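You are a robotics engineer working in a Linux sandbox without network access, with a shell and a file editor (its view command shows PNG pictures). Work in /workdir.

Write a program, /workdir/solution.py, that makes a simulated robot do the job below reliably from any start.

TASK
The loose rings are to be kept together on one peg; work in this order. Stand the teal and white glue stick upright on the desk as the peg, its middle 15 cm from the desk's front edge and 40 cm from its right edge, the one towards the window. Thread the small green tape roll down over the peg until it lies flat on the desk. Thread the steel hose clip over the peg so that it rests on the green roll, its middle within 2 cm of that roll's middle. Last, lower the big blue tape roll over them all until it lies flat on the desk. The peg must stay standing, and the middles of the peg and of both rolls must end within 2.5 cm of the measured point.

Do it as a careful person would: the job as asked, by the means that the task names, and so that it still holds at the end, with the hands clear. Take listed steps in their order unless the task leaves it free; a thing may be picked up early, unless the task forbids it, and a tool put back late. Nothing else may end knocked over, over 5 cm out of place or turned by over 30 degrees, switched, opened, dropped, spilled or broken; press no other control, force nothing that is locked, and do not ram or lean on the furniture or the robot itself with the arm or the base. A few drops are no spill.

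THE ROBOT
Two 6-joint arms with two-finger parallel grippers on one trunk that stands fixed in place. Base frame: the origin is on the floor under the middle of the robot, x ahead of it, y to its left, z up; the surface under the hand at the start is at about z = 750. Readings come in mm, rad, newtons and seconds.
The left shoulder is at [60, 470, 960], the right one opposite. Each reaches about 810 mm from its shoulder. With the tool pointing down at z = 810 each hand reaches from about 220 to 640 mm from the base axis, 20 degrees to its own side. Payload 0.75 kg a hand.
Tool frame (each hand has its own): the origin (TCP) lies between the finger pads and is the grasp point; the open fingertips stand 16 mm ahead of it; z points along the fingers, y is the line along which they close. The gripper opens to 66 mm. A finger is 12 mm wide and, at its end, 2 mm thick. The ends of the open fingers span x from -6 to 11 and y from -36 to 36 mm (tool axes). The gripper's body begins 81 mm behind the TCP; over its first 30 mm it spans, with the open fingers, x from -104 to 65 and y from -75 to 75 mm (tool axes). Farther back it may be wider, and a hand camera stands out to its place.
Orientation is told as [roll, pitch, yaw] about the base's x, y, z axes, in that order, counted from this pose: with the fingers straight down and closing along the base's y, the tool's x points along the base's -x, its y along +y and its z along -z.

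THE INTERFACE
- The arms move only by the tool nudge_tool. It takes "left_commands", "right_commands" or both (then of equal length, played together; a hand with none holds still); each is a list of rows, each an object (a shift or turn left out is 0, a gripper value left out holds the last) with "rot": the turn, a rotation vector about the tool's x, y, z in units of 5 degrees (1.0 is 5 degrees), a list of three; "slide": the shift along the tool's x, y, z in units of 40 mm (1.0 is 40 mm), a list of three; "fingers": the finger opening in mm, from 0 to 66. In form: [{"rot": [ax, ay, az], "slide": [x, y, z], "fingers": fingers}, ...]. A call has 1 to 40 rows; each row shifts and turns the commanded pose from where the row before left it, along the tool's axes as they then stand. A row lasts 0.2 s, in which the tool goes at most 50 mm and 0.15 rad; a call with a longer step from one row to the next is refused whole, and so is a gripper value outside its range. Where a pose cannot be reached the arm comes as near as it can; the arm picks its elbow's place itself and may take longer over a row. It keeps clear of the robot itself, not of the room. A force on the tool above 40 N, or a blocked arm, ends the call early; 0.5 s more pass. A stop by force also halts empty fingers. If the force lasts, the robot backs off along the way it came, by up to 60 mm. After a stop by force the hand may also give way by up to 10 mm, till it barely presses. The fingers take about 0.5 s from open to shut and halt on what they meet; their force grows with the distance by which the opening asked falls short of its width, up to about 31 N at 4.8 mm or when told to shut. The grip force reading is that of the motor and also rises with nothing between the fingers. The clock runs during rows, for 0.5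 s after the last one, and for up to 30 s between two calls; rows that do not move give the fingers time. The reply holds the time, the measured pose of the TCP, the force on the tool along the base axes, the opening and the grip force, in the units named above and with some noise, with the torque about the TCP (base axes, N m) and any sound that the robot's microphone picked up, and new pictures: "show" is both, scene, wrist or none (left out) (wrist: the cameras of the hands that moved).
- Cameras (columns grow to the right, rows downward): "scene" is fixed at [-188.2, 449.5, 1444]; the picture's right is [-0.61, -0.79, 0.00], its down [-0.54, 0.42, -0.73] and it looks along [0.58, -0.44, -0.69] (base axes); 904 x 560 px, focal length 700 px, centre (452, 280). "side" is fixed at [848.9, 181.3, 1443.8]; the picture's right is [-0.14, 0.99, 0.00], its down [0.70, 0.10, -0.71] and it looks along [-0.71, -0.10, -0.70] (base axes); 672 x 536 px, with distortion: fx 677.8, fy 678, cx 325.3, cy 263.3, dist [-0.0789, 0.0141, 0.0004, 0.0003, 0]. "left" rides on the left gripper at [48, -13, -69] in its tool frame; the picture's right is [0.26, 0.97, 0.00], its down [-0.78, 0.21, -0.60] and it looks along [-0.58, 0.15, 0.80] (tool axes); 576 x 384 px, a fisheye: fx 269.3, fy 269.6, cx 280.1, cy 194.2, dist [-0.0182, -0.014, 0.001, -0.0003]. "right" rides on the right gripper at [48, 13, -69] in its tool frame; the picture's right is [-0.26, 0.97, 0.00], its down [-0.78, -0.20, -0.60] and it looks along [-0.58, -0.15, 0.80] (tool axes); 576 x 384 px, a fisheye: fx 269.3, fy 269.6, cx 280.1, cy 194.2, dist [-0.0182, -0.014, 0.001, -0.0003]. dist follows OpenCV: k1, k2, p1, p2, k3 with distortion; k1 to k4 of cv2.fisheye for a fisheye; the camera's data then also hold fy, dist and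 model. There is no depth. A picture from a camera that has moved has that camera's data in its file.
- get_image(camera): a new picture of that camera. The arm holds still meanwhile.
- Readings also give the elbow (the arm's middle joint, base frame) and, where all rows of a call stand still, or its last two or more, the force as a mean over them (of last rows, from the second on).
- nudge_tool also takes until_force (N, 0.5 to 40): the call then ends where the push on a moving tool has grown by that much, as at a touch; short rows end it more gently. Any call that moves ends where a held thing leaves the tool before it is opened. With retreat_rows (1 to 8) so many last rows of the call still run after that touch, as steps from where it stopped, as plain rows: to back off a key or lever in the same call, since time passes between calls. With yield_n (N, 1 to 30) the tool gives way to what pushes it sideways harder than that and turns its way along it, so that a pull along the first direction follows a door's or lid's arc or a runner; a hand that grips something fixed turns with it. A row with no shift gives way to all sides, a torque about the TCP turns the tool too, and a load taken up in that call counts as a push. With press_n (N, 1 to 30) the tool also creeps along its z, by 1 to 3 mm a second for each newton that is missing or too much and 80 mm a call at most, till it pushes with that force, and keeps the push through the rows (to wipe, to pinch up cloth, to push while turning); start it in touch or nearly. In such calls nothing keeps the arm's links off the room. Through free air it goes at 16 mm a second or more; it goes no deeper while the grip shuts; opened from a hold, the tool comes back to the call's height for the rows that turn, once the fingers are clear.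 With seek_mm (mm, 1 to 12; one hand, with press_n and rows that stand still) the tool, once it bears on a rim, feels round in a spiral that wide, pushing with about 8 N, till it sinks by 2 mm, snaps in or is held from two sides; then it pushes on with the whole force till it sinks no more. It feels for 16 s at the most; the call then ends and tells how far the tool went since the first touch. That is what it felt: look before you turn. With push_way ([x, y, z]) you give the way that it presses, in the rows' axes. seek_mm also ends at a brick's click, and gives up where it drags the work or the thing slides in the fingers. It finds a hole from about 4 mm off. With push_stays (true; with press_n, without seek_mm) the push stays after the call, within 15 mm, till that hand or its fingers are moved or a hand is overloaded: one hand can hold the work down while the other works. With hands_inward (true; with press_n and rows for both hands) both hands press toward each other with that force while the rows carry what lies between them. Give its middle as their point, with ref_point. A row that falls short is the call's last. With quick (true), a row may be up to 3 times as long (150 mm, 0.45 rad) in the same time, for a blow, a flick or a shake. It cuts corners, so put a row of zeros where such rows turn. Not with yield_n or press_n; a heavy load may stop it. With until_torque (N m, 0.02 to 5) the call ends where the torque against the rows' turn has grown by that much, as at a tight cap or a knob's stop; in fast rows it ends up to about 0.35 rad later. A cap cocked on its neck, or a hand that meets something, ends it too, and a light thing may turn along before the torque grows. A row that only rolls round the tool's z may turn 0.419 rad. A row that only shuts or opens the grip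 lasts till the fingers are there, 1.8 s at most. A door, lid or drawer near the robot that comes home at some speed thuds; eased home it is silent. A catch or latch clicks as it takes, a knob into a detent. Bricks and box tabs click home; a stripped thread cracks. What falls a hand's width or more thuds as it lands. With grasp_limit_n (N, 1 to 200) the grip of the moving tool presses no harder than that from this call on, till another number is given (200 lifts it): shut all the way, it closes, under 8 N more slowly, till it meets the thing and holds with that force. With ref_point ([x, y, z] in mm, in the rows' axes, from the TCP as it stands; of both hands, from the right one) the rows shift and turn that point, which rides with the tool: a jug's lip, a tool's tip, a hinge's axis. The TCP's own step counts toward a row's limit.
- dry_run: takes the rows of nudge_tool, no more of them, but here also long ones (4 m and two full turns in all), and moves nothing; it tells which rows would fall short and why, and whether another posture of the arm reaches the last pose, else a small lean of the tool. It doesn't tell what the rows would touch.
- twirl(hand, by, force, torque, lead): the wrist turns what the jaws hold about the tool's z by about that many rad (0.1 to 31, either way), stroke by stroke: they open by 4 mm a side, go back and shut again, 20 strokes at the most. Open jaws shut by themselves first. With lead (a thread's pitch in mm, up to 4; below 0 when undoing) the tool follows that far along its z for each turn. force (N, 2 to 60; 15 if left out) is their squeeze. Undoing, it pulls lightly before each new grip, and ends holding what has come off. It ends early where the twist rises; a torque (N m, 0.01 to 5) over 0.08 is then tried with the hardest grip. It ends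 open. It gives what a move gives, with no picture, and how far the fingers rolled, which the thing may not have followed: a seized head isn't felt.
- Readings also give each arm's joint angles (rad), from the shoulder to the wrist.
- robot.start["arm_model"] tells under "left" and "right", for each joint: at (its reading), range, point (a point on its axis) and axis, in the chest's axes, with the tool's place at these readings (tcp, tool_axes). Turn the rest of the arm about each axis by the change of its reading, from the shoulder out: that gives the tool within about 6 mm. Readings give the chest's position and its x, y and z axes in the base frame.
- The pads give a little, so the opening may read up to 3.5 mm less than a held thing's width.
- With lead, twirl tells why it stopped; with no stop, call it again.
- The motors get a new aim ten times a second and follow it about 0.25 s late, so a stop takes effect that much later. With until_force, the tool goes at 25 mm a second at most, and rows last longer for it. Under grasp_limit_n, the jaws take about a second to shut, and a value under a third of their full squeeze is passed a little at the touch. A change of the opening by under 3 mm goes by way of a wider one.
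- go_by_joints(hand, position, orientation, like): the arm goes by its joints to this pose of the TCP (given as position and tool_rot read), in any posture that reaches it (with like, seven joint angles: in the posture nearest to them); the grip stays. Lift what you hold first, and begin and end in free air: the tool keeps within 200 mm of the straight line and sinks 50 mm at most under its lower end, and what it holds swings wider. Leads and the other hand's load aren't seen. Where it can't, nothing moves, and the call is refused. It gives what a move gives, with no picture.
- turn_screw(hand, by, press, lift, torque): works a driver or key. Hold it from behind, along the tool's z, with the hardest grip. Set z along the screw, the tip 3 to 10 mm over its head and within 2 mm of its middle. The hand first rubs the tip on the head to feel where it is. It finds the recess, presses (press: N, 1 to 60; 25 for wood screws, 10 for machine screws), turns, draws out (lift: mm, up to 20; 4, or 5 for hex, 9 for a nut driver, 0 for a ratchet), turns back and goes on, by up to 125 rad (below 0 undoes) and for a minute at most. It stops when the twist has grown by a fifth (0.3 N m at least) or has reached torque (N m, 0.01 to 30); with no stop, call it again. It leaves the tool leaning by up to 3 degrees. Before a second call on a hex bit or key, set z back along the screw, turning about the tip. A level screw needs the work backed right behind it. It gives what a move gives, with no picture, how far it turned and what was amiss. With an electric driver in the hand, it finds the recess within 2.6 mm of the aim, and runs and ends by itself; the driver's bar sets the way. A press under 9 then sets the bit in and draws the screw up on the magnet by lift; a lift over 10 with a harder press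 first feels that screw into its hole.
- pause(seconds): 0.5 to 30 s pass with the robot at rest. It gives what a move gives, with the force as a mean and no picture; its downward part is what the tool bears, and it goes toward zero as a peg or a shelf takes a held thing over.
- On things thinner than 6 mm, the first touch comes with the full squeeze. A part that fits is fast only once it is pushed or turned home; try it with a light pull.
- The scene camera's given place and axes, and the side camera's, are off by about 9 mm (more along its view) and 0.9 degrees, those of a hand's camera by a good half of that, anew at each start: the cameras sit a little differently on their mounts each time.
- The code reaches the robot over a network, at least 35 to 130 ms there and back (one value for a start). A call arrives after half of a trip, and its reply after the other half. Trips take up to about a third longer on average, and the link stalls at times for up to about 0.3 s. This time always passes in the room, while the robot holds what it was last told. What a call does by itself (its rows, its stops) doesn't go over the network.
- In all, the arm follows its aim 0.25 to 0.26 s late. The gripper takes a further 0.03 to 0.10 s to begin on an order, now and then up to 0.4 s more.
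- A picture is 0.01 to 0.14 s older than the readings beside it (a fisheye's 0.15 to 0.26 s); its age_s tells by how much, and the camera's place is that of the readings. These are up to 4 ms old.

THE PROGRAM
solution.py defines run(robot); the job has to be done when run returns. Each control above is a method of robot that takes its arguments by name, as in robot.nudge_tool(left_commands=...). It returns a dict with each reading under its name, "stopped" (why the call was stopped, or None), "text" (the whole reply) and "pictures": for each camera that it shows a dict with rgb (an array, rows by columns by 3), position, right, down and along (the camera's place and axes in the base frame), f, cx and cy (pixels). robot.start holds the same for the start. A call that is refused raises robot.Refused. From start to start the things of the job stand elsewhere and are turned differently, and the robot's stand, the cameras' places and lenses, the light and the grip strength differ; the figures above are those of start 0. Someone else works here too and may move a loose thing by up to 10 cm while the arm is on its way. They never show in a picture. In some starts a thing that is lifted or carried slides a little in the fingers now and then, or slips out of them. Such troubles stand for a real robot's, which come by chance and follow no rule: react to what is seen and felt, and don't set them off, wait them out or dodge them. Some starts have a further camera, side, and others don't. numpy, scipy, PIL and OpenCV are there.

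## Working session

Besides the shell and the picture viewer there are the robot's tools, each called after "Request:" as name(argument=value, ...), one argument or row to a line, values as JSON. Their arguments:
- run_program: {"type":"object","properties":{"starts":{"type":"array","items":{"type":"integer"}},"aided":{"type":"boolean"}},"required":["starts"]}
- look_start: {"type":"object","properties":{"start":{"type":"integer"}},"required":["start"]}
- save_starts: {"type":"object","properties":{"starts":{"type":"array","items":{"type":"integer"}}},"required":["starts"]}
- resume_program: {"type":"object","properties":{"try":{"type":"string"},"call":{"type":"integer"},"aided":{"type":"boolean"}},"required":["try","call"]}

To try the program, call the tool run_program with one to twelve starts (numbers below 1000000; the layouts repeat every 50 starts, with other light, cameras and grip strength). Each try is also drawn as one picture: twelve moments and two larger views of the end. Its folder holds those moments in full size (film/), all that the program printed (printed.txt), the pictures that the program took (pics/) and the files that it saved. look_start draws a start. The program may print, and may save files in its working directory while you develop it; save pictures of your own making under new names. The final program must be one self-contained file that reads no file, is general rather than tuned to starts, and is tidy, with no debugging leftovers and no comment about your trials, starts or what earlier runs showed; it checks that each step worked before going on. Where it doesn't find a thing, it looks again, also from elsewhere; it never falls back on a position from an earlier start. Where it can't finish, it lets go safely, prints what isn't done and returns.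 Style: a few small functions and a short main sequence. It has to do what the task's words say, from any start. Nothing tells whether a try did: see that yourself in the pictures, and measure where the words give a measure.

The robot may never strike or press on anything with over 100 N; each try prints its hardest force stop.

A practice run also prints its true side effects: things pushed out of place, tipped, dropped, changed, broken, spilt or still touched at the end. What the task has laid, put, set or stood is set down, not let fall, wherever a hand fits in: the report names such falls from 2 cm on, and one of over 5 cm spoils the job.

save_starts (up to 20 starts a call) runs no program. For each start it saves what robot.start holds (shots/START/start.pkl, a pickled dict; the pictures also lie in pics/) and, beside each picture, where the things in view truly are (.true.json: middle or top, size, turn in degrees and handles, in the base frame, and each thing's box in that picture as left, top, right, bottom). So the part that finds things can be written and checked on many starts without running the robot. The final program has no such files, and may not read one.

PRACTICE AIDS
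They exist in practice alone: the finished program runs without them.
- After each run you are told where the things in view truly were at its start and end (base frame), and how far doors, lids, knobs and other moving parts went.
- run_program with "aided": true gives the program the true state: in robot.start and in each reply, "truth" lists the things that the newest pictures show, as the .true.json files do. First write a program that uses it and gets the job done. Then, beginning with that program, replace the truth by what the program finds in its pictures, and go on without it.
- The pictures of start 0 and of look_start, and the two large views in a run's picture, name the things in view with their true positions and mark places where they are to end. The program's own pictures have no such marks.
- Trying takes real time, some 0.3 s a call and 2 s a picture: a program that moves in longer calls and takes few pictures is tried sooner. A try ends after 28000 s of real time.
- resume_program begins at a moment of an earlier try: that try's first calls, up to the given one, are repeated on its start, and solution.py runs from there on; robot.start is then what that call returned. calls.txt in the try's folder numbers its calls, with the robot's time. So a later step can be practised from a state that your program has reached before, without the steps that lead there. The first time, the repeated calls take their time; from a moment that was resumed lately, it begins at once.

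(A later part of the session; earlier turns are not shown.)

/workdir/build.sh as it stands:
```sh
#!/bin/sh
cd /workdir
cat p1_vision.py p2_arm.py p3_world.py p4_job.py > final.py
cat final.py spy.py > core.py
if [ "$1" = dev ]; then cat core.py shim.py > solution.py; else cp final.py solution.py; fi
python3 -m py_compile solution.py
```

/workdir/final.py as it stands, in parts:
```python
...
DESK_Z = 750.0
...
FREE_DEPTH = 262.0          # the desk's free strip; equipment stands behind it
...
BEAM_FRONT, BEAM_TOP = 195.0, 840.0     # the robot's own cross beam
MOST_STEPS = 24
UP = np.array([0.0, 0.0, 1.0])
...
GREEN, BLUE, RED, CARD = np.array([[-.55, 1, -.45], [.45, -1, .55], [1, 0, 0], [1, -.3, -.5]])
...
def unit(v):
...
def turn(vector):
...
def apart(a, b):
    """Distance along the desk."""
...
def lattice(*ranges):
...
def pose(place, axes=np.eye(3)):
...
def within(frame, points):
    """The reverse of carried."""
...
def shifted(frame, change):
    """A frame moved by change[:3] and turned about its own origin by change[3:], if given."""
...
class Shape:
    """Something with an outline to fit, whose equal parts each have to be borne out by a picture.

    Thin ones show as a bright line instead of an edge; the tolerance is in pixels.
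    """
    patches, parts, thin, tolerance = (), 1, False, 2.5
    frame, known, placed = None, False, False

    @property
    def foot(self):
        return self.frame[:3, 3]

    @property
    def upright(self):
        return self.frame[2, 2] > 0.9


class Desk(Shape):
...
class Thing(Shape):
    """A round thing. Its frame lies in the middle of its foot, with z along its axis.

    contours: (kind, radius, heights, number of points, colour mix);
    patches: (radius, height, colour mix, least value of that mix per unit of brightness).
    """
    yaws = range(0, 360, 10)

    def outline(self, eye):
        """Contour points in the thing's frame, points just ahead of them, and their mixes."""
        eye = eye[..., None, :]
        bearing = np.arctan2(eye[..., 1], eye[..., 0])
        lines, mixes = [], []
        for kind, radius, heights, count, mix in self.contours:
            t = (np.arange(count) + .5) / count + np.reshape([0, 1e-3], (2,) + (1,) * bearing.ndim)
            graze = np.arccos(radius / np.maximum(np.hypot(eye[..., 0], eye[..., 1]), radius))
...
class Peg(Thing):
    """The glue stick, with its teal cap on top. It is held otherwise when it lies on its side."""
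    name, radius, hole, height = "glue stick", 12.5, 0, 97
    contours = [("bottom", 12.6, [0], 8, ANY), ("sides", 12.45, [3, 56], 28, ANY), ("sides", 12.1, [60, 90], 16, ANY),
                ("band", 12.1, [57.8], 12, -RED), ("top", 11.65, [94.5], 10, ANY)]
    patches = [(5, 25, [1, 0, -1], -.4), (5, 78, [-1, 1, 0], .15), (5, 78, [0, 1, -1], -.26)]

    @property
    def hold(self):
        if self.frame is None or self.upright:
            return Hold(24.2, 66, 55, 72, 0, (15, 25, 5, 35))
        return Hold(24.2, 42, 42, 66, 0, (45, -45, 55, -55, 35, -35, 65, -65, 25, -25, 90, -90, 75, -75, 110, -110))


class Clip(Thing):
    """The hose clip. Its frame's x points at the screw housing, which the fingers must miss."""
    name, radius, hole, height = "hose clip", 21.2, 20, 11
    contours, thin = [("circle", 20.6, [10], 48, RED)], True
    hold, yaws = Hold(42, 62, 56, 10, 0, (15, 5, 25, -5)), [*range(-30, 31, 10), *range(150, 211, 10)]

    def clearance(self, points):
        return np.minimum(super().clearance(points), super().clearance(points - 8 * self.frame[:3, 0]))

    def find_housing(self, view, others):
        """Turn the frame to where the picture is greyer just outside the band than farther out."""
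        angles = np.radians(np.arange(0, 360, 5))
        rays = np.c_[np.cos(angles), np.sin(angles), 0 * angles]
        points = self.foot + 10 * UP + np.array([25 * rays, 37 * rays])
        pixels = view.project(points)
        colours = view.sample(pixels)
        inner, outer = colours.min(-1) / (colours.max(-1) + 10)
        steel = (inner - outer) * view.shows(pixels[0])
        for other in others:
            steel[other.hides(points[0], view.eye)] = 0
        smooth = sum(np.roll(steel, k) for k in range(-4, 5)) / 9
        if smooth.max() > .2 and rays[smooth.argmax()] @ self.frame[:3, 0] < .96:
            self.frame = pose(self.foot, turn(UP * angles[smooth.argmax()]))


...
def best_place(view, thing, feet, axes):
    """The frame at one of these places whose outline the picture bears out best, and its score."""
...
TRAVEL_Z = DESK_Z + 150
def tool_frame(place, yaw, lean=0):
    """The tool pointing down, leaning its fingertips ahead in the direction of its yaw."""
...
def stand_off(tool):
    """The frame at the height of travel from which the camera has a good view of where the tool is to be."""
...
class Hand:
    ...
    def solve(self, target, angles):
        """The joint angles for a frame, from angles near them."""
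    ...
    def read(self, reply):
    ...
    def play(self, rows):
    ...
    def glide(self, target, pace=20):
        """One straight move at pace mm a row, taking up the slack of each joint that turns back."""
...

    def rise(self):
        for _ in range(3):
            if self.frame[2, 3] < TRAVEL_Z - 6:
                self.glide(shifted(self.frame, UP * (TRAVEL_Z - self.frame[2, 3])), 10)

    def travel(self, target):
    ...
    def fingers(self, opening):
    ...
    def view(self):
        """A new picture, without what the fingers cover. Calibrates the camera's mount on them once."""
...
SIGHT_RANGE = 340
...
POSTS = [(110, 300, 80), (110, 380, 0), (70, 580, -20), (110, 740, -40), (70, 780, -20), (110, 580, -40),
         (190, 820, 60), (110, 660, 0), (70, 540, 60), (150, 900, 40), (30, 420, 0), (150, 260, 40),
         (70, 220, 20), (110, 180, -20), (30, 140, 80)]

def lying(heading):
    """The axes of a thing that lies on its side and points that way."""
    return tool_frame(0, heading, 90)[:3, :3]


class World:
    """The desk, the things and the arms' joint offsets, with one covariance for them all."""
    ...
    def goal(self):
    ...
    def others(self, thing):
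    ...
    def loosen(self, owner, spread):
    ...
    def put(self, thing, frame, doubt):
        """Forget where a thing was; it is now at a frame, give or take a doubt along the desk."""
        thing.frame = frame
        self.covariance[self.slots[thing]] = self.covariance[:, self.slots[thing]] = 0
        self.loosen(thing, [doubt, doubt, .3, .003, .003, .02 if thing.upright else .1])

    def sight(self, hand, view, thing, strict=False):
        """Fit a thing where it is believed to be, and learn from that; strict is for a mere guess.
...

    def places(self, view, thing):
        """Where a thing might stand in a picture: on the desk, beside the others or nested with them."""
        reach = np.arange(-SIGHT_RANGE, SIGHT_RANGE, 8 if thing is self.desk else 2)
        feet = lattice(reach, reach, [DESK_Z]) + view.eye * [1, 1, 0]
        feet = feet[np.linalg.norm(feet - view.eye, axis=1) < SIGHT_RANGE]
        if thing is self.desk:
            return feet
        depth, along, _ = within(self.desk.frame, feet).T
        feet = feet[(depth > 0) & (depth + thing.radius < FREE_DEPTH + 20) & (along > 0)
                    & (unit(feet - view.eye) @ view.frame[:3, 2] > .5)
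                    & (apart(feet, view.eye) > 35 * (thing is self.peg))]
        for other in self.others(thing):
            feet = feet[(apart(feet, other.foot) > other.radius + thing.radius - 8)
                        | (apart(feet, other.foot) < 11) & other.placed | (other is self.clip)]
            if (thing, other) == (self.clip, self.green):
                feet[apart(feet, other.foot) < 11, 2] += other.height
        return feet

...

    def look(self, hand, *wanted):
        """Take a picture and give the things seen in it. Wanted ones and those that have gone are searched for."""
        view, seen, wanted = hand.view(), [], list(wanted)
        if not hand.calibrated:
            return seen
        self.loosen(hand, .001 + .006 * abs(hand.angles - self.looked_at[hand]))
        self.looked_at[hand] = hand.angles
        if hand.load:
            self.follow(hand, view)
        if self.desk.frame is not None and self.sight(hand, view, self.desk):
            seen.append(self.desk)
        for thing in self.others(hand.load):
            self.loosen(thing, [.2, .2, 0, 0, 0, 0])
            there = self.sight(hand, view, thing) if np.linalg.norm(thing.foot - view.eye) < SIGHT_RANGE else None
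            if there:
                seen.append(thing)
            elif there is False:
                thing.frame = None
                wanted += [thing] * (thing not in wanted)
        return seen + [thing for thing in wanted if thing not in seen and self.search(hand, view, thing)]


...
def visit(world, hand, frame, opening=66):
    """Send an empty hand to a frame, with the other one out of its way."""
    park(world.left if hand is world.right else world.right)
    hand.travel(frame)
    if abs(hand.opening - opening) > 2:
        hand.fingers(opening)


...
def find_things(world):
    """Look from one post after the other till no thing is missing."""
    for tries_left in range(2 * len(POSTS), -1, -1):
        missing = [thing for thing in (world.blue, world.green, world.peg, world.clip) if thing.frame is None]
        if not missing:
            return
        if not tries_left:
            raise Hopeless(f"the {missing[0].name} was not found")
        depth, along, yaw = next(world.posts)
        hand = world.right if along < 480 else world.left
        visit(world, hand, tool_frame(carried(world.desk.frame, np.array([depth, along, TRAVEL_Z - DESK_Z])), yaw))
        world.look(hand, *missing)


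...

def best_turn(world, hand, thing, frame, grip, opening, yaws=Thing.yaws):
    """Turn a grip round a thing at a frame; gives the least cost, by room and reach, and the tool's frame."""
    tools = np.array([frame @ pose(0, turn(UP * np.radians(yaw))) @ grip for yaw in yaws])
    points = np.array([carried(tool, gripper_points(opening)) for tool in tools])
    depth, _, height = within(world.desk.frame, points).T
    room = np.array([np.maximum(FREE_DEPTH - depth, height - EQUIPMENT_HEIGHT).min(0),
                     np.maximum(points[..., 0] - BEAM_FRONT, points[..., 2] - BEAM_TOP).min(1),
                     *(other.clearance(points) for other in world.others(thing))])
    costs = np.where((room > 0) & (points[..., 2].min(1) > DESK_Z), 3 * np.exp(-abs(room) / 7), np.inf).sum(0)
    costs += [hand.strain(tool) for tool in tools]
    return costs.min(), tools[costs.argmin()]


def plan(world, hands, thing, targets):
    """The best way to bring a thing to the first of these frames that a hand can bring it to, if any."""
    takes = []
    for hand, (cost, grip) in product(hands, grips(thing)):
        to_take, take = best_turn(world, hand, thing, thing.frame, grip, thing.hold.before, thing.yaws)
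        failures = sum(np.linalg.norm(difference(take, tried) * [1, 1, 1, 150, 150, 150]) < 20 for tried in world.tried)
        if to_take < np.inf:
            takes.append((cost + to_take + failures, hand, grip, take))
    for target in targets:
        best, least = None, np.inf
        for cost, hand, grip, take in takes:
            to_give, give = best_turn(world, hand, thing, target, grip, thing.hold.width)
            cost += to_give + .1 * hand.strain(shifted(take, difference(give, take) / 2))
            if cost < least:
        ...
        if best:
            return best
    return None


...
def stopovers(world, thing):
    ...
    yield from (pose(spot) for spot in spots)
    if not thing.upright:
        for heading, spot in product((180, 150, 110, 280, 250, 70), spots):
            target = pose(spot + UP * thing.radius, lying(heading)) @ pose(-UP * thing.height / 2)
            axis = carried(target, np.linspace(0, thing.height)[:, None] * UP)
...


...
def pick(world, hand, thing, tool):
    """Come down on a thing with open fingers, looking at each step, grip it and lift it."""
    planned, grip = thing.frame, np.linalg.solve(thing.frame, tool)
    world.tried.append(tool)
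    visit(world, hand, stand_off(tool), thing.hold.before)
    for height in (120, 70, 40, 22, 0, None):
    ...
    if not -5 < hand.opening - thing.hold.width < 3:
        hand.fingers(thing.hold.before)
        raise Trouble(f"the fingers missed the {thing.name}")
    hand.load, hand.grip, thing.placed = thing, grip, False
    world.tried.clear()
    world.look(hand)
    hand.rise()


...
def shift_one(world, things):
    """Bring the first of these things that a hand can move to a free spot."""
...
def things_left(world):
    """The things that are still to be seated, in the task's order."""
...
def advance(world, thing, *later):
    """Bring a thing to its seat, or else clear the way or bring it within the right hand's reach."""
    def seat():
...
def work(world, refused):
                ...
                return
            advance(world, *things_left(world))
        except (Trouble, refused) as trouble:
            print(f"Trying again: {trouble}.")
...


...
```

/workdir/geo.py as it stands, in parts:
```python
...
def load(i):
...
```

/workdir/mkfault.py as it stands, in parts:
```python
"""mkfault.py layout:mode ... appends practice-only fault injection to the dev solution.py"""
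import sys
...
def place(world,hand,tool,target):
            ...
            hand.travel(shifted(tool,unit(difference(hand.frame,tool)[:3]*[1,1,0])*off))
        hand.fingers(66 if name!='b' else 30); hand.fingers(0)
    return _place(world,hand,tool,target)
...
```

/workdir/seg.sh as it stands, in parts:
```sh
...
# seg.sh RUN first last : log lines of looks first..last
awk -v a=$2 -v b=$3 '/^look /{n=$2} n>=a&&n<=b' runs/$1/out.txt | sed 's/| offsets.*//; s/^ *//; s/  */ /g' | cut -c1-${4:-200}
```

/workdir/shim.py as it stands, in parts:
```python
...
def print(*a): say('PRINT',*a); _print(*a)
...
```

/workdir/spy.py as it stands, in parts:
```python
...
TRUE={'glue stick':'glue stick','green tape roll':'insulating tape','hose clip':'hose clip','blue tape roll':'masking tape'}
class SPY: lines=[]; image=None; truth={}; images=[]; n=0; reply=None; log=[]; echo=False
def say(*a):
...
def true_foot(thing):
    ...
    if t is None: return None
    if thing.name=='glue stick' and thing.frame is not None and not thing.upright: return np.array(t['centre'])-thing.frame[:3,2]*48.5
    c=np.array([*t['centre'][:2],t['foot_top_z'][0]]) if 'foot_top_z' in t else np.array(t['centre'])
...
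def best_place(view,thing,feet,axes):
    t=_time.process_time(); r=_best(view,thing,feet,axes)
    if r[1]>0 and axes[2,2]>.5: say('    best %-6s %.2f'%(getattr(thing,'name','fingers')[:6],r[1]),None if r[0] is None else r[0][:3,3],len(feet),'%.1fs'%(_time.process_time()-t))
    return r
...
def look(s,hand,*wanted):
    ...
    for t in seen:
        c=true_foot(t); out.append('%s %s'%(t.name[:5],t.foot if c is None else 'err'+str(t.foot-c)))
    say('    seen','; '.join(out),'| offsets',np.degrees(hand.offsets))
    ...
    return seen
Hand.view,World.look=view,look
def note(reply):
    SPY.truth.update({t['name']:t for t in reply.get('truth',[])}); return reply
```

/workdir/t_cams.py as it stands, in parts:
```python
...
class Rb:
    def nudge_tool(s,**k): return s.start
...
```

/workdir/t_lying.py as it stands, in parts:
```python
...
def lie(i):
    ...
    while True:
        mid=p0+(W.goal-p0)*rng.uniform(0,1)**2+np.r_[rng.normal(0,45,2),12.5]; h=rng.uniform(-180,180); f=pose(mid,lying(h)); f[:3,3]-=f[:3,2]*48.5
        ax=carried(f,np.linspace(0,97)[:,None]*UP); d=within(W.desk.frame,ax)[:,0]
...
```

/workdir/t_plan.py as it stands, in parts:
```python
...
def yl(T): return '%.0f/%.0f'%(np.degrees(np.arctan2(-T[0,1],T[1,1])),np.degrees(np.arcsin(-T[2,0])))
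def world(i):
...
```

```bash
cd /workdir; python3 - <<'E'
def sub(f,a,b):
    s=open(f).read(); assert s.count(a)==1,(f,a,s.count(a)); open(f,'w').write(s.replace(a,b))
f='p1_vision.py'
sub(f,'''
    @property
    def upright(self):
        return self.frame[2, 2] > 0.9
''','''
    @property
    def lies(self):
        return self.frame is not None and self.frame[2, 2] < .5

    @property
    def askew(self):
        return self.frame is not None and .5 <= self.frame[2, 2] < .992
''')
sub(f,'''    patches: (radius, height, colour mix, least value of that mix per unit of brightness).
    """
    yaws = range(0, 360, 10)
''','''    patches: (radius, height, colour mix, least value of that mix per unit of brightness);
    tilts: how it may come to rest after a fall or a knock, each with the step between headings to try.
    """
    yaws, tilts = range(0, 360, 10), {14: 30}
''')
sub(f,'''    patches = [(5, 25, [1, 0, -1], -.4), (5, 78, [-1, 1, 0], .15), (5, 78, [0, 1, -1], -.26)]
''','''    patches = [(5, 25, [1, 0, -1], -.4), (5, 78, [-1, 1, 0], .15), (5, 78, [0, 1, -1], -.26)]
    tilts = {23: 12, 90: 6}
''')
sub(f,"        if self.frame is None or self.upright:\n","        if not self.lies:\n")
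sub(f,'''    contours, thin = [("circle", 20.6, [10], 48, RED)], True
''','''    contours, thin, tilts = [("circle", 20.6, [10], 48, RED)], True, {}
''')
f='p2_arm.py'
sub(f,'''    def rise(self):
        for _ in range(3):
            if self.frame[2, 3] < TRAVEL_Z - 6:
                self.glide(shifted(self.frame, UP * (TRAVEL_Z - self.frame[2, 3])), 10)
''','''    def rise(self, way=UP):
        for _ in range(3):
            if self.frame[2, 3] < TRAVEL_Z - 6:
                self.glide(shifted(self.frame, way / way[2] * (TRAVEL_Z - self.frame[2, 3])), 10)
''')
f='p3_world.py'
sub(f,'''def lying(heading):
    """The axes of a thing that lies on its side and points that way."""
    return tool_frame(0, heading, 90)[:3, :3]
''','''def tilted(heading, tilt):
    """The axes of a thing that is tilted towards a heading."""
    return Rotation.from_euler("ZY", [heading, tilt], degrees=True).as_matrix()
''')
sub(f,'''        self.loosen(thing, [doubt, doubt, .3, .003, .003, .02 if thing.upright else .1])
''','''        rest = [3, .1, .1, .02] if thing.askew else [.3, .003, .003, .1 if thing.lies else .02]
        self.loosen(thing, [doubt, doubt, *rest])
''')
s=open(f).read()
old=s[s.index('    def places(self, view, thing):'):s.index('    def look(self, hand, *wanted):')]
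new='''    def places(self, view, thing, tilt):
        """Where a thing might be in a picture: beside the others, nested with them or, if askew, propped on them."""
        reach = np.arange(-SIGHT_RANGE, SIGHT_RANGE, 8 if thing is self.desk else 2)
        feet = lattice(reach, reach, [DESK_Z]) + view.eye * [1, 1, 0]
        feet = feet[np.linalg.norm(feet - view.eye, axis=1) < SIGHT_RANGE]
        if thing is self.desk:
            return feet
        depth, along, _ = within(self.desk.frame, feet).T
        feet = feet[(depth > 0) & (depth + thing.radius < FREE_DEPTH + 20) & (along > 0)
                    & (unit(feet - view.eye) @ view.frame[:3, 2] > .5)
                    & (apart(feet, view.eye) > 35 * (thing is self.peg))]
        feet[:, 2] += thing.radius * np.sin(np.radians(tilt))
        if 0 < tilt < 90:
            props = [self.goal] + [other.foot for other in self.others(thing)]
            return feet[apart(feet[:, None], np.array(props)).min(1) < thing.radius + 45]
        for other in self.others(thing):
            nested = apart(feet, other.foot) < (20 if thing.placed else 11 * other.placed)
            if (thing, other) == (self.clip, self.green):
                feet[nested, 2] += other.height
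            feet = feet[nested | (apart(feet, other.foot) > other.radius + thing.radius - 8) | (other is self.clip)]
        return feet

    def guesses(self, view, thing):
        """The frames of a thing that fit a picture best, one for each tilt; only a lost thing may be tilted."""
        found = []
        for tilt, step in {0: 360, **(thing.tilts if thing.known else {})}.items():
            feet = self.places(view, thing, tilt)
            frame, score = max((best_place(view, thing, feet, tilted(way, tilt)) for way in range(0, 360, step)),
                               key=lambda guess: guess[1])
            found += [(score - .1 * (0 < tilt < 90), frame)] * int(score > .3)
        return [frame for _, frame in sorted(found, key=lambda guess: -guess[0])]

    def search(self, hand, view, thing):
        """Look for a thing anywhere in the picture."""
        for frame in self.guesses(view, thing):
            before = thing.frame, self.covariance.copy()
            self.put(thing, frame, 25)
            if self.sight(hand, view, thing, strict=True):
                if thing is self.green and self.clip in self.others(thing) and not self.clip.placed \\
                        and apart(self.clip.foot, thing.foot) < 25:
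                    self.clip.frame = None      # the roll's core can pass for the clip
                thing.known = True
                return True
            thing.frame, self.covariance = before
        return False

'''
open(f,'w').write(s.replace(old,new))
f='p4_job.py'
sub(f,'''    """Look from one post after the other till no thing is missing."""
    for tries_left in range(2 * len(POSTS), -1, -1):
        missing = [thing for thing in (world.blue, world.green, world.peg, world.clip) if thing.frame is None]
        if not missing:
            return
''','''    """Look from one post after the other till no thing is missing, but for seated rings under a thing askew."""
    for tries_left in range(2 * len(POSTS), -1, -1):
        missing = [thing for thing in (world.blue, world.green, world.peg, world.clip) if thing.frame is None]
        covered = any(thing.askew for thing in world.things)
        if all(covered and thing.placed and thing is not world.peg for thing in missing):
            return
''')
sub(f,'''def best_turn(''','''def opening_for(world, thing):
    """How wide the fingers come down on a thing; among nested things there is little room."""
    nested = any(apart(other.foot, thing.foot) < thing.radius for other in world.others(thing))
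    return thing.hold.after if nested else thing.hold.before


def best_turn(''')
sub(f,"thing.frame, grip, thing.hold.before, thing.yaws)","thing.frame, grip, opening_for(world, thing), thing.yaws)")
sub(f,"    if not thing.upright:\n","    if thing.lies:\n")
sub(f,"lying(heading))","tilted(heading, 90))")
sub(f,"    planned, grip = thing.frame, np.linalg.solve(thing.frame, tool)\n","    planned, grip, opening = thing.frame, np.linalg.solve(thing.frame, tool), opening_for(world, thing)\n")
sub(f,"stand_off(tool), thing.hold.before)","stand_off(tool), opening)")
sub(f,"        hand.fingers(thing.hold.before)\n","        hand.fingers(opening)\n")
sub(f,'''    world.look(hand)
    hand.rise()
''','''    world.look(hand)
    hand.rise(thing.frame[:3, 2] if thing is world.peg and thing.askew else UP)
''')
sub(f,"thing.frame is None or not thing.upright \\","thing.frame is None or thing.lies or thing.askew \\")
sub(f,'''            advance(world, *things_left(world))
''','''            askew = [thing for thing in world.things if thing.askew]
            if askew:
                shift_one(world, askew)
            else:
                advance(world, *things_left(world))
''')
sub('p1_vision.py','MOST_STEPS = 24','MOST_STEPS = 32')
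sub('spy.py',"thing.frame is not None and not thing.upright: return np.array(t['centre'])-thing.frame[:3,2]*48.5","(thing.lies or thing.askew): return np.array(t['centre'])-thing.frame[:3,2]*48.5\n    if thing.askew: return np.array(t['centre'])-thing.frame[:3,2]*thing.height/2")
sub('spy.py',"if r[1]>0 and axes[2,2]>.5:","if r[1]>0 and axes[2,2]>.999:")
sub('spy.py',"out.append('%s %s'%(t.name[:5],t.foot if c is None else 'err'+str(t.foot-c)))","out.append('%s %s'%(t.name[:5],t.foot if c is None else 'err'+str(t.foot-c))+(' tilt %.0f/%s'%(np.degrees(np.arccos(t.frame[2,2])),SPY.truth.get(TRUE.get(t.name),{}).get('tilt')) if t.frame[2,2]<.998 or SPY.truth.get(TRUE.get(t.name),{}).get('tilt',0)>3 else ''))")
sub('spy.py',"Hand.view,World.look=view,look","""Hand.view,World.look=view,look
_guesses=World.guesses
def guesses(s,view,thing):
    t=_time.process_time(); r=_guesses(s,view,thing)
    if any(f[2,2]<.999 for f in r): say('    guesses',thing.name[:5],['%s %.0f'%(f[:3,3],np.degrees(np.arccos(f[2,2]))) for f in r],'%.1fs'%(_time.process_time()-t))
    return r
World.guesses=guesses""")
s=open('mkfault.py').read()
s=s.replace("hand.fingers(66 if name!='b' else 30); hand.fingers(0)","""hand.fingers(66 if name=='p' else min(66,thing.hold.width+3.5)); hand.play([{'slide':[0,0,0]}]*3) if 0 else None; hand.fingers(0)""")
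s=s.replace("        hand.fingers(66 if name=='p' else min(66,thing.hold.width+3.5)); hand.play([{'slide':[0,0,0]}]*3) if 0 else None; hand.fingers(0)","""        try: hand.fingers(66 if name=='p' else min(66,thing.hold.width+3.5)); hand.robot.pause(seconds=1); hand.fingers(0)
        finally:
            hand.robot.nudge_tool(**{hand.side+'_commands':[{'slide':[0,0,0]}]*5},show='both'); say('== AFTER',[(n[:4],np.round(np.subtract(SPY.truth[n]['centre'],[*world.goal[:2],750])).tolist(),SPY.truth[n].get('tilt')) for n in TRUE.values()])""")
open('mkfault.py','w').write(s)
E
./build.sh dev; awk 'length>120' final.py; sed -i 's/lying(h)/tilted(h,90)/' t_lying.py
cat > t_undo.py <<'E'
from t_plan import *
def undo(i):
    rng=np.random.default_rng(i); W=world(i%40); g=W.goal+np.r_[rng.normal(0,3,2),0]
    def r(m): a=rng.uniform(0,6.28); return np.array([np.cos(a),np.sin(a),0])*m*rng.uniform(0,1)**.5
    h=rng.uniform(0,360); ax=tilted(h,24); d=unit(ax[:,2]*[1,1,0])
    W.green.frame=pose(g); W.peg.frame=pose(g-5*d+5*UP,ax); W.clip.frame=pose(g+4*d+UP*18.75,turn(UP*np.radians(rng.choice([0,180])+rng.uniform(20,90)))); W.blue.frame=pose(g+r(7))
    W.peg.placed=W.green.placed=W.clip.placed=True
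    out=[]
    def pick(w,h,t,tool): h.load=t; t.placed=False; h.grip=np.linalg.solve(tool,t.frame); out.append('%s:%s %s'%(t.name[:2],h.side[0],yl(tool)))
    def place(w,h,tool,seat):
        f=seat(); h.load.frame=tool@h.grip; out.append('>%s;'%('' if apart(f[:3,3],w.goal)<3 else (f[:2,3]-w.desk.foot[:2]).round())); h.load=None
    core.pick,core.place=pick,place; core.find_things=lambda w:None
    for k in range(14):
        try:
            if not things_left(W): break
            a=[t for t in W.things if t.askew]
            shift_one(W,a) if a else advance(W,*things_left(W))
        except Trouble as e: out.append('FAIL '+str(e)); break
    else: out.append('LOOP')
    return '%d '%i+' '.join(out)
if __name__=='__main__':
    with Pool(2) as p:
        for r in p.imap(undo,range(24)): print(r,flush=True)
E
timeout 550 python3 t_undo.py
```

```text
0 gl:r 33/2 >[ 92. 505.]; bl:r 60/25 >[181. 505.]; ho:r 57/5 >[ 56. 445.]; gr:l -90/30 >[ 50. 565.]; gl:r 60/15 >; gr:r 80/20 >; ho:r 110/5 >; bl:r 60/25 >;
1 gl:r 52/1 >[108. 520.]; bl:r 40/20 >[ 76. 610.]; ho:r 52/15 >[191. 520.]; gr:r 50/10 >[ 50. 475.]; gl:r 60/15 >; gr:r 40/10 >; ho:r 40/15 >; bl:r 110/25 >;
2 gl:r 1/6 >[ 92. 505.]; bl:r -10/25 >[181. 505.]; ho:r 62/5 >[ 56. 445.]; gr:l -90/30 >[ 50. 565.]; gl:r 60/15 >; gr:r 80/20 >; ho:r 30/5 >; bl:r 60/25 >;
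3 gl:r -3/6 >[ 92. 505.]; bl:r 40/25 >[181. 505.]; ho:r 57/5 >[ 56. 445.]; gr:l -90/30 >[ 50. 565.]; gl:r 60/15 >; gr:r 80/20 >; ho:r 30/5 >; bl:r 60/25 >;
4 gl:r 39/9 >[ 62. 475.]; bl:r 60/20 >[ 76. 325.]; ho:r 53/15 >[ 56. 415.]; gr:l -80/20 >[126. 505.]; gl:r 60/15 >; gr:r 70/30 >; ho:r 120/5 >; bl:r 0/25 >;
5 gl:l -74/18 >[ 62. 475.]; bl:r 40/20 >[ 76. 310.]; ho:r 54/15 >[ 41. 415.]; gr:l -80/20 >[126. 505.]; gl:r 60/15 >; gr:r 70/30 >; ho:r 90/15 >; bl:r 100/25 >;
6 gl:r 75/12 >[ 78. 490.]; bl:r -10/25 >[166. 505.]; ho:r 69/15 >[ 41. 430.]; gr:r 90/30 >[ 50. 550.]; gl:r 60/15 >; gr:r 60/20 >; ho:r 50/15 >; bl:r 60/30 >;
7 gl:r -2/10 >[ 78. 490.]; bl:r 60/25 >[166. 505.]; ho:r 61/15 >[ 41. 430.]; gr:r 90/30 >[ 50. 550.]; gl:r 60/15 >; gr:r 60/20 >; ho:r 40/15 >; bl:r 60/30 >;
8 gl:r 67/-1 >[108. 520.]; bl:r 40/20 >[ 76. 610.]; ho:r 51/15 >[191. 520.]; gr:r 50/10 >[ 50. 475.]; gl:r 60/15 >; gr:r 40/10 >; ho:r 40/15 >; bl:r 110/25 >;
9 gl:r 149/6 >[108. 520.]; bl:r 90/25 >[ 76. 610.]; ho:r 50/15 >[191. 520.]; gr:r 50/10 >[ 50. 475.]; gl:r 60/15 >; gr:r 40/10 >; ho:r 40/15 >; bl:r 110/25 >;
10 gl:r 7/6 >[ 92. 505.]; bl:l -60/25 >[181. 505.]; ho:r 56/5 >[ 56. 445.]; gr:l -90/30 >[ 50. 565.]; gl:r 60/15 >; gr:r 80/20 >; ho:r 30/5 >; bl:r 60/25 >;
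11 gl:r 137/10 >[ 92. 505.]; bl:r 60/25 >[181. 505.]; ho:r 60/5 >[ 56. 445.]; gr:l -90/30 >[ 50. 565.]; gl:r 60/15 >; gr:r 80/20 >; ho:r 30/5 >; bl:r 60/25 >;
12 gl:l -54/26 >[ 78. 505.]; bl:r 40/25 >[166. 505.]; ho:r 64/5 >[ 56. 445.]; gr:l -80/30 >[ 50. 565.]; gl:r 60/15 >; gr:r 70/20 >; ho:r 30/5 >; bl:r 60/25 >;
13 gl:r 0/6 >[ 92. 490.]; bl:r 80/20 >[181. 505.]; ho:r 55/5 >[ 56. 445.]; gr:r 60/20 >[ 50. 550.]; gl:r 60/15 >; gr:r 80/20 >; ho:r 30/5 >; bl:r 60/25 >;
14 gl:r -49/2 >[108. 520.]; bl:r 100/25 >[ 76. 610.]; ho:r 45/15 >[191. 520.]; gr:r 50/10 >[ 50. 475.]; gl:r 60/15 >; gr:r 40/10 >; ho:r 40/15 >; bl:r 50/25 >;
15 gl:l -64/23 >[ 92. 505.]; bl:r 30/25 >[181. 505.]; ho:r 60/5 >[ 56. 445.]; gr:l -90/30 >[ 50. 565.]; gl:r 60/15 >; gr:r 80/20 >; ho:r 40/15 >; bl:r 60/25 >;
16 gl:r 43/1 >[ 92. 520.]; bl:r 80/25 >[181. 520.]; ho:r 84/25 >[ 56. 580.]; gr:r 50/10 >[ 50. 460.]; gl:r 50/15 >; gr:r 60/10 >; ho:r 30/15 >; bl:r 50/30 >;
17 gl:l -69/23 >[ 92. 505.]; bl:r 40/25 >[181. 505.]; ho:r 65/5 >[ 56. 445.]; gr:l -90/30 >[ 50. 565.]; gl:r 60/15 >; gr:r 80/20 >; ho:r 30/5 >; bl:r 60/25 >;
18 gl:r 64/6 >[ 92. 505.]; bl:l -60/25 >[181. 505.]; ho:r 58/5 >[ 56. 445.]; gr:l -90/30 >[ 50. 565.]; gl:r 60/15 >; gr:r 80/20 >; ho:r 110/5 >; bl:r 60/25 >;
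19 gl:l -63/27 >[ 62. 460.]; bl:r 30/20 >[ 76. 325.]; ho:r 62/15 >[ 56. 415.]; gr:l -70/20 >[ 50. 520.]; gl:r 60/25 >; gr:r 60/30 >; ho:r 80/15 >; bl:r 90/25 >;
20 gl:r 44/1 >[ 92. 505.]; bl:r 10/20 >[181. 505.]; ho:r 69/5 >[ 56. 445.]; gr:l -90/30 >[ 50. 565.]; gl:r 60/15 >; gr:r 80/20 >; ho:r 30/5 >; bl:r 60/25 >;
21 gl:r -47/2 >[108. 520.]; bl:r 70/20 >[ 76. 610.]; ho:r 44/15 >[191. 520.]; gr:r 50/10 >[ 50. 475.]; gl:r 60/15 >; gr:r 40/10 >; ho:r 40/15 >; bl:r 50/25 >;
22 gl:r 41/1 >[ 92. 505.]; bl:r 60/25 >[181. 505.]; ho:r 62/5 >[ 56. 445.]; gr:l -90/30 >[ 50. 565.]; gl:r 60/15 >; gr:r 80/20 >; ho:r 30/5 >; bl:r 60/25 >;
23 gl:r 46/1 >[ 92. 520.]; bl:r 60/25 >[181. 520.]; ho:r 76/25 >[ 56. 580.]; gr:r 50/10 >[ 50. 460.]; gl:r 50/15 >; gr:r 60/10 >; ho:r 40/15 >; bl:r 50/30 >;
```

```bash
cd /workdir; ./build.sh dev; python3 mkfault.py 21:b28; tail -22 solution.py
```

```text
    try: _run(_Robot(robot))
    except Exception: say(_tb.format_exc()); _print(_tb.format_exc()[-400:])
    open('out.txt','w').write('\n'.join(SPY.lines)); _pk.dump(SPY.log,open('log.pkl','wb')); _pk.dump(SPY.images,open('overlays.pkl','wb'))

# practice-only fault injection, to exercise the recovery
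_table={(465.0, -42.0): 'b28'}
_place=place; _done=[]; _mode=[]; _find=find_desk
def find_desk(world):
    c=np.array(SPY.truth['glue stick']['centre'][:2]); _mode.append(_table[min(_table,key=lambda k:np.hypot(*(c-k)))]); _find(world)
def place(world,hand,tool,target):
    name,off=_mode[0][0],float(_mode[0][1:] or 0); thing={'p':world.peg,'g':world.green,'c':world.clip,'b':world.blue}[name]
    if hand.load is thing and not _done and (name=='p' or apart(target()[:3,3],world.goal)<25):
        _done.append(1); rng=np.random.default_rng(int(abs(hand.frame[0,3]*1000))); say('== FAULT drop',_mode)
        if name=='p':
            a=rng.uniform(0,6.28); f=rng.uniform(.2,.8)
            hand.glide(shifted(hand.frame,np.r_[difference(tool,hand.frame)[:2]*f,-30,.3*np.cos(a),.3*np.sin(a),0]))
        else:
            hand.travel(shifted(tool,unit(difference(hand.frame,tool)[:3]*[1,1,0])*off))
        try: hand.fingers(66 if name=='p' else min(66,thing.hold.width+3.5)); hand.robot.pause(seconds=1); hand.fingers(0)
        finally:
            hand.robot.nudge_tool(**{hand.side+'_commands':[{'slide':[0,0,0]}]*5},show='both'); say('== AFTER',[(n[:4],np.round(np.subtract(SPY.truth[n]['centre'],[*world.goal[:2],750])).tolist(),SPY.truth[n].get('tilt')) for n in TRUE.values()])
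    return _place(world,hand,tool,target)
```

Request:
run_program(
  starts=[21],
  aided=true,
)

```text
start 21: the program ran to its end; ended at 315 s after 210 calls; force stops 0; side effects: masking tape tipped; masking tape was dropped, not set down; masking tape was let fall 6 cm into its place; picture: runs/031_start21/film.png
truly, at the start (base frame, mm): glue stick middle [465.0, -42.0, 798.0], turned -152.0 degrees; teal desk front strip top [385.0, 350.0, 750.0], turned -90.0 degrees; insulating tape middle [334.0, -51.0, 759.0], turned 0.0 degrees; hose clip middle [326.0, -139.0, 756.0], turned 119.0 degrees; masking tape middle [323.0, 126.0, 762.0], turned -71.0 degrees; blue-spot cap middle [561.0, 33.0, 821.0], turned -90.0 degrees; mode dial middle [546.0, 131.0, 802.0], turned to 0.0 degrees (shut 0.0, open 60.0); green-spot cap middle [561.0, -39.0, 821.0], turned -40.0 degrees; reject bin middle [595.0, -285.0, 775.0], turned -90.0 degrees; blue-topped cylinder middle [561.0, 33.0, 789.0], turned -90.0 degrees; speed dial middle [546.0, 196.0, 802.0], turned to 90.0 degrees (shut 0.0, open 180.0); green-topped cylinder middle [561.0, -39.0, 789.0], turned -40.0 degrees; emergency stop button middle [608.0, 129.0, 819.0], slid to 0.0 (shut 0.0, open 6.0); yellow-spot cap middle [629.0, 33.0, 821.0], turned 10.0 degrees; pass bin middle [595.0, -155.0, 775.0], turned -90.0 degrees; rear belt selector middle [546.0, 262.0, 802.0], turned to 0.0 degrees (shut -45.0, open 45.0)
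truly, at the end (base frame, mm): 
truly, parts that move: mode dial turns from 0 (shut) to 60 (open) degrees: 0 at the start, 0 to 0 on the way, 0 at the end; speed dial turns from 0 (shut) to 180 (open) degrees: 90 at the start, 90 to 90 on the way, 90 at the end; emergency stop button slides from 0 (shut) to 6 (open) mm: 0 at the start, 0 to 0 on the way, 0 at the end; rear belt selector turns from -45 (shut) to 45 (open) degrees: 0 at the start, 0 to 0 on the way, 0 at the end; front belt selector turns from -45 (shut) to 45 (open) degrees: 0 at the start, 0 to 0 on the way, 0 at the end; power switch turns from -11 (shut) to 11 (open) degrees: 11 at the start, 11 to 11 on the way, 11 at the end; jog button slides from 0 (shut) to 3 (open) mm: -0 at the start, -0 to -0 on the way, -0 at the end; reset button slides from 0 (shut) to 3 (open) mm: -0 at the start, -0 to -0 on the way, -0 at the end
Trying again: the blue tape roll slipped out of the fingers.
The peg stands with all three rings on it.
```

```bash
cd /workdir; awk '/FAULT/{f=1} f' runs/031_start21/out.txt | sed 's/| offsets.*//; s/^ *//; s/  */ /g' | cut -c1-220 | head -120
```

```text
== FAULT drop ['b28']
glide right [383.6 -47.3 900. ] yaw -0 lean 30 err [-0.8 0. 3.1] t=228
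fingers 22.0 -> 21.8
== AFTER [('glue', [9.0, 1.0, 48.0], 0), ('insu', [12.0, -1.0, 9.0], 0), ('hose', [10.0, 4.0, 25.0], 0), ('mask', [-82.0, 107.0, 12.0], 180)]
PRINT Trying again: the blue tape roll slipped out of the fingers.
glide right [ 300. -380. 980.] yaw 20 lean 0 err [-2.1 1.3 5.3] t=238
glide left [360.4 219.7 900. ] yaw -40 lean 0 err [ 0.6 2. -8.1] t=241
look 61 left [361. 221.7 891.9] ['blue ']
fit desk vis 0.24 match 1.00 shift [ 3.4 -0.3 0. ] [-0. -0. 0.]
best blue t 0.05 [318.6 10.9 750. ] 24759 0.1s
seen desk err[-1.9 -0. -0. ] 
glide left [361.8 220.6 900. ] yaw -40 lean -1 err [-2.5 -0.5 1.6] t=243
glide left [320.8 259.8 900. ] yaw -20 lean 0 err [ 0.7 -0.8 3.1] t=245
look 62 left [321.5 258.9 903.1] ['blue ']
fit desk vis 0.23 match 1.00 shift [ 3.3 -0.5 1.5] [-0.1 -0. 0.1]
best blue t 0.08 [355.1 26.8 750. ] 26419 0.1s
seen desk err[-1.9 -0. -0. ] 
glide left [360.2 59.7 900. ] yaw -40 lean 0 err [ 0. 2.1 -4.2] t=249
look 63 left [360.2 61.8 895.8] ['blue ']
fit desk vis 0.26 match 1.00 shift [-3.4 -0.9 2.6] [-0.2 0. -0.3]
best blue t 0.67 [316.2 -14.7 750. ] 20642 0.1s
fit blue t vis 0.83 match 0.99 shift [-0.4 1. -2. ] [0.1 0.1 0. ]
seen desk err[-2. 0. -0.]; blue err[-0.6 -1.3 -0. ] tilt 0/180 
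== pick right blue tape roll [294.1 26.9 781.7] yaw 30 lean 15 call 168
glide left [300. 380. 980.] yaw -20 lean 0 err [-0.3 -1.3 3.4] t=255
glide right [267.6 11.6 900. ] yaw 30 lean 15 err [ -0.5 -2.4 -11.9] t=260
fingers 40 -> 40.4
look 64 right [266.9 10.1 887.4] ['blue ']
fit desk vis 0.56 match 1.00 shift [ 3. -0.2 0.8] [ 0. -0.2 -0. ]
fit glue s vis 0.65 match 0.80 shift [ 1.3 -1.1 1.6] [-0. -0.1 -0.2]
fit green vis 0.42 match 0.64 shift [ 1.1 -3.9 -0.3] [-0.2 -0. -0.1]
fit hose c vis 0.75 match 0.59 shift [ 0.1 0.7 -0.6] [0. 0.1 0. ]
fit blue t vis 0.98 match 0.98 shift [-4.4 1.9 -2. ] [0. 0.3 0.2]
seen desk err[-2.3 0.1 -0. ]; glue err[-6.7 1.5 0.4]; green err[-9.1 3. -0. ]; blue err[-4.4 1. -0.1] tilt 0/180 
glide right [265.5 12.1 900. ] yaw 30 lean 14 err [-1.2 1. -2.9] t=263
glide right [290.3 29.2 900. ] yaw 30 lean 15 err [-1.6 -0.9 1.2] t=265
look 65 right [288.7 28.3 901.2] ['blue ']
fit desk vis 0.34 match 1.00 shift [-0.7 0. 0. ] [-0. 0.1 0.1]
fit glue s vis 0.80 match 0.78 shift [ 1.2 0.7 -0.2] [0. 0. 0.]
fit green vis 0.42 match 0.68 shift [ 1.3 -1.4 -0.8] [ 0. 0. -0.]
fit hose c vis 0.77 match 0.76 shift [-1.3 1.9 -0.6] [ 0. -0.1 0. ]
fit blue t vis 0.84 match 0.98 shift [-0.2 0.2 -1.1] [0. 0. 0.]
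seen desk err[-2.3 0.1 -0. ]; glue err[-6.2 1.5 0.4]; green err[-8.7 2.4 0. ]; hose err[-6.5 0.4 -0.2]; blue err[-4.6 1. -0.2] tilt 0/180 
glide right [290.1 29.1 851.6] yaw 30 lean 15 err [-0.1 -0.6 -0.4] t=268
look 66 right [290. 28.5 851.1] ['blue ']
fit desk vis 0.38 match 1.00 shift [-0.9 0.1 -0.1] [-0. 0.1 -0. ]
fit glue s vis 0.69 match 0.92 shift [0.6 0.4 0.4] [0.1 0. 0. ]
fit green vis 0.41 match 0.72 shift [ 1.1 -1.2 -0.2] [ 0.1 0.1 -0. ]
fit hose c vis 0.77 match 0.74 shift [-0.4 0.6 -0.4] [ 0. -0.1 0. ]
fit blue t vis 0.89 match 0.89 shift [ 0.4 -0.6 -1.1] [-0. -0. 0.]
seen desk err[-2.4 0. -0. ]; glue err[-6. 1.6 0.4]; green err[-8.4 2.2 0. ]; hose err[-6.5 0.6 -0.2]; blue err[-4.8 0.9 -0.2] tilt 0/180 
glide right [289.9 29. 821.5] yaw 30 lean 15 err [0.8 0.3 1.4] t=270
look 67 right [290.7 29.3 822.9] ['blue ']
fit desk vis 0.38 match 1.00 shift [-1.1 0.2 -0.2] [ 0. 0.1 -0. ]
fit glue s vis 0.51 match 0.92 shift [0.4 0.3 0.1] [ 0. -0.1 0. ]
fit green vis 0.39 match 0.68 shift [ 0.5 -0.5 -0.1] [ 0.1 0. -0. ]
fit hose c vis 0.77 match 0.74 shift [-0. 0.4 -0.5] [ 0.1 -0.1 0. ]
fit blue t vis 0.89 match 0.85 shift [ 0. -0.1 -0.4] [ 0. -0. 0.]
seen desk err[-2.4 0. -0. ]; glue err[-5.9 1.6 0.5]; green err[-8.3 2. 0.1]; hose err[-6.5 0.8 -0.3]; blue err[-4.9 0.7 -0.2] tilt 0/180 
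glide right [289.7 28.9 803.5] yaw 30 lean 15 err [ 2.9 -1.5 0.6] t=273
glide right [289.7 28.9 803.5] yaw 30 lean 15 err [1.1 1.3 0.1] t=274
look 68 right [290.8 30.2 803.6] ['blue ']
fit desk vis 0.37 match 1.00 shift [-0.7 0.1 -0.2] [ 0. 0.1 -0.1]
fit glue s vis 0.32 match 0.84 shift [0.2 0.1 0.2] [ 0.1 -0. -0. ]
fit green vis 0.31 match 0.82 shift [ 0.8 -0.8 -0.2] [ 0.1 0. -0. ]
fit hose c vis 0.54 match 0.70 shift [-0.2 0. -0.8] [ 0.1 -0.1 0. ]
fit blue t vis 0.85 match 0.85 shift [ 0.8 -0.7 -0.3] [ 0.1 0. -0. ]
seen desk err[-2.4 0. -0. ]; glue err[-5.8 1.6 0.5]; green err[-8.2 1.9 0.1]; hose err[-6.6 0.8 -0.3]; blue err[-5. 0.6 -0.2] tilt 0/180 
glide right [289.7 28.7 781.5] yaw 30 lean 15 err [-0.6 -0.8 -2.1] t=276
look 69 right [289.1 27.9 779.4] ['blue ']
fit desk vis 0.41 match 1.00 shift [ 0.6 -0.1 0.1] [ 0. -0.1 -0.1]
fit glue s vis 0.18 match 0.93 shift [0. 0.6 0.6] [-0. 0.1 0. ]
fit green vis 0.25 match 0.70 shift [ 0.6 -0.3 -0. ] [ 0.1 0. -0. ]
fit hose c vis 0.46 match 0.78 shift [-0.3 -0.1 -0.7] [ 0. -0.1 0. ]
fit blue t vis 0.81 match 0.77 shift [ 1. -0.5 0.5] [ 0.4 0.2 -0.1]
seen desk err[-2.2 0. -0. ]; glue err[-5.7 1.6 0.5]; hose err[-6.8 0.8 -0.4]; blue err[-4.9 0.4 -0.2] tilt 0/180 
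fingers 0 -> 16.4
look 70 right [287.6 27.6 778.5] []
best blue t 0.61 [307.3 -15.4 750.2] 841 0.0s
fit blue t vis 0.68 match 0.84 shift [-4. -1.6 1.1] [-0. 0.7 0. ]
fit blue t vis 0.68 match 0.81 shift [-0.3 0.7 0.2] [-0. 0.8 0. ]
fit desk vis 0.42 match 0.95 shift [ 0.3 -0.1 0.1] [-0. -0. 0.]
fit glue s vis 0.47 match 0.89 shift [ 0.2 -0.2 -0.1] [-0. 0. -0.]
fit green vis 0.32 match 0.71 shift [ 0. -0.3 -0.1] [ 0.1 0. -0. ]
fit hose c vis 0.75 match 0.59 shift [-0.3 -0. -0.6] [ 0.1 -0.1 0. ]
seen desk err[-2.2 0. -0. ]; glue err[-5.7 1.6 0.5] 
glide right [287.5 27.7 900. ] yaw 30 lean 15 err [-2.5 0.9 -2.7] t=282
== place right blue tape roll [379. -75.8 781.6] yaw 30 lean 15 call 187
glide right [379. -75.8 900. ] yaw 30 lean 15 err [ 0.5 -0.7 4.7] t=285
look 71 right [379.5 -76.4 904.7] []
best blue t 0.63 [ 398.8 -118.1 874.4] 841 0.1s
fit blue t vis 0.66 match 0.79 shift [ 0.2 0.2 -0.5] [ 0.4 -1.9 -0. ]
fit blue t vis 0.66 match 0.79 shift [-0.6 -0.1 1.6] [ 0.4 -0.8 -0. ]
fit glue s vis 0.12 match 1.00 shift [0.4 1. 0.9] [-0. -0. 0.]
fit green vis 0.16 match 0.94 shift [0.9 0.4 0.8] [ 0.1 -0.1 -0. ]
seen green err[-8.2 1.8 0.1] 
glide right [384. -76.7 884.8] yaw 30 lean 13 err [-0.4 0. 0.6] t=287
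look 72 right [383.6 -76.6 885.4] []
best blue t 0.65 [ 402.1 -119.3 857.5] 841 0.1s
fit blue t vis 0.67 match 0.77 shift [-0.1 -0. -0.1] [-0.6 0.9 0. ]
fit blue t vis 0.67 match 0.80 shift [ 0.2 0.1 -1. ] [-0.1 0.1 0. ]
fit glue s vis 0.16 match 0.85 shift [-0.1 0.4 0. ] [-0.1 -0. 0. ]
fit green vis 0.12 match 1.00 shift [ 0.5 -0.3 -0.2] [-0. 0. -0.]
seen glue err[-5.8 1.6 0.5] 
glide right [383.7 -77. 867. ] yaw 30 lean 15 err [ 0.8 -0.5 -1.3] t=290
look 73 right [384.5 -77.5 865.7] []
best blue t 0.67 [ 403.4 -120.2 836.2] 841 0.0s
fit blue t vis 0.67 match 0.78 shift [-0.1 0. 0.2] [0.3 0.2 0. ]
fit blue t vis 0.67 match 0.78 shift [-0.1 0. 0.2] [0.3 0.2 0. ]
fit glue s vis 0.22 match 0.88 shift [ 0.2 -0.1 -0.2] [ 0.1 0. -0. ]
seen glue err[-5.8 1.6 0.5] 
glide right [383.7 -76.9 838.6] yaw 30 lean 15 err [0.7 0.5 2.7] t=292
glide right [383.7 -76.9 838.6] yaw 30 lean 15 err [-0.1 -0.7 -1.4] t=293
look 74 right [383.6 -77.6 837.2] []
best blue t 0.69 [ 402.6 -120.1 808.2] 841 0.0s
fit blue t vis 0.66 match 0.82 shift [-0.1 0.1 0.2] [ 0.2 -0. 0. ]
fit blue t vis 0.66 match 0.82 shift [-0.1 0.1 0.2] [ 0.2 -0. 0. ]
fit glue s vis 0.42 match 0.91 shift [ 0.2 -0. -0.2] [ 0.2 -0.1 -0. ]
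seen glue err[-5.8 1.6 0.5] 
glide right [383.7 -76.9 816.3] yaw 30 lean 14 err [ 0.6 0.9 -0.2] t=296
```

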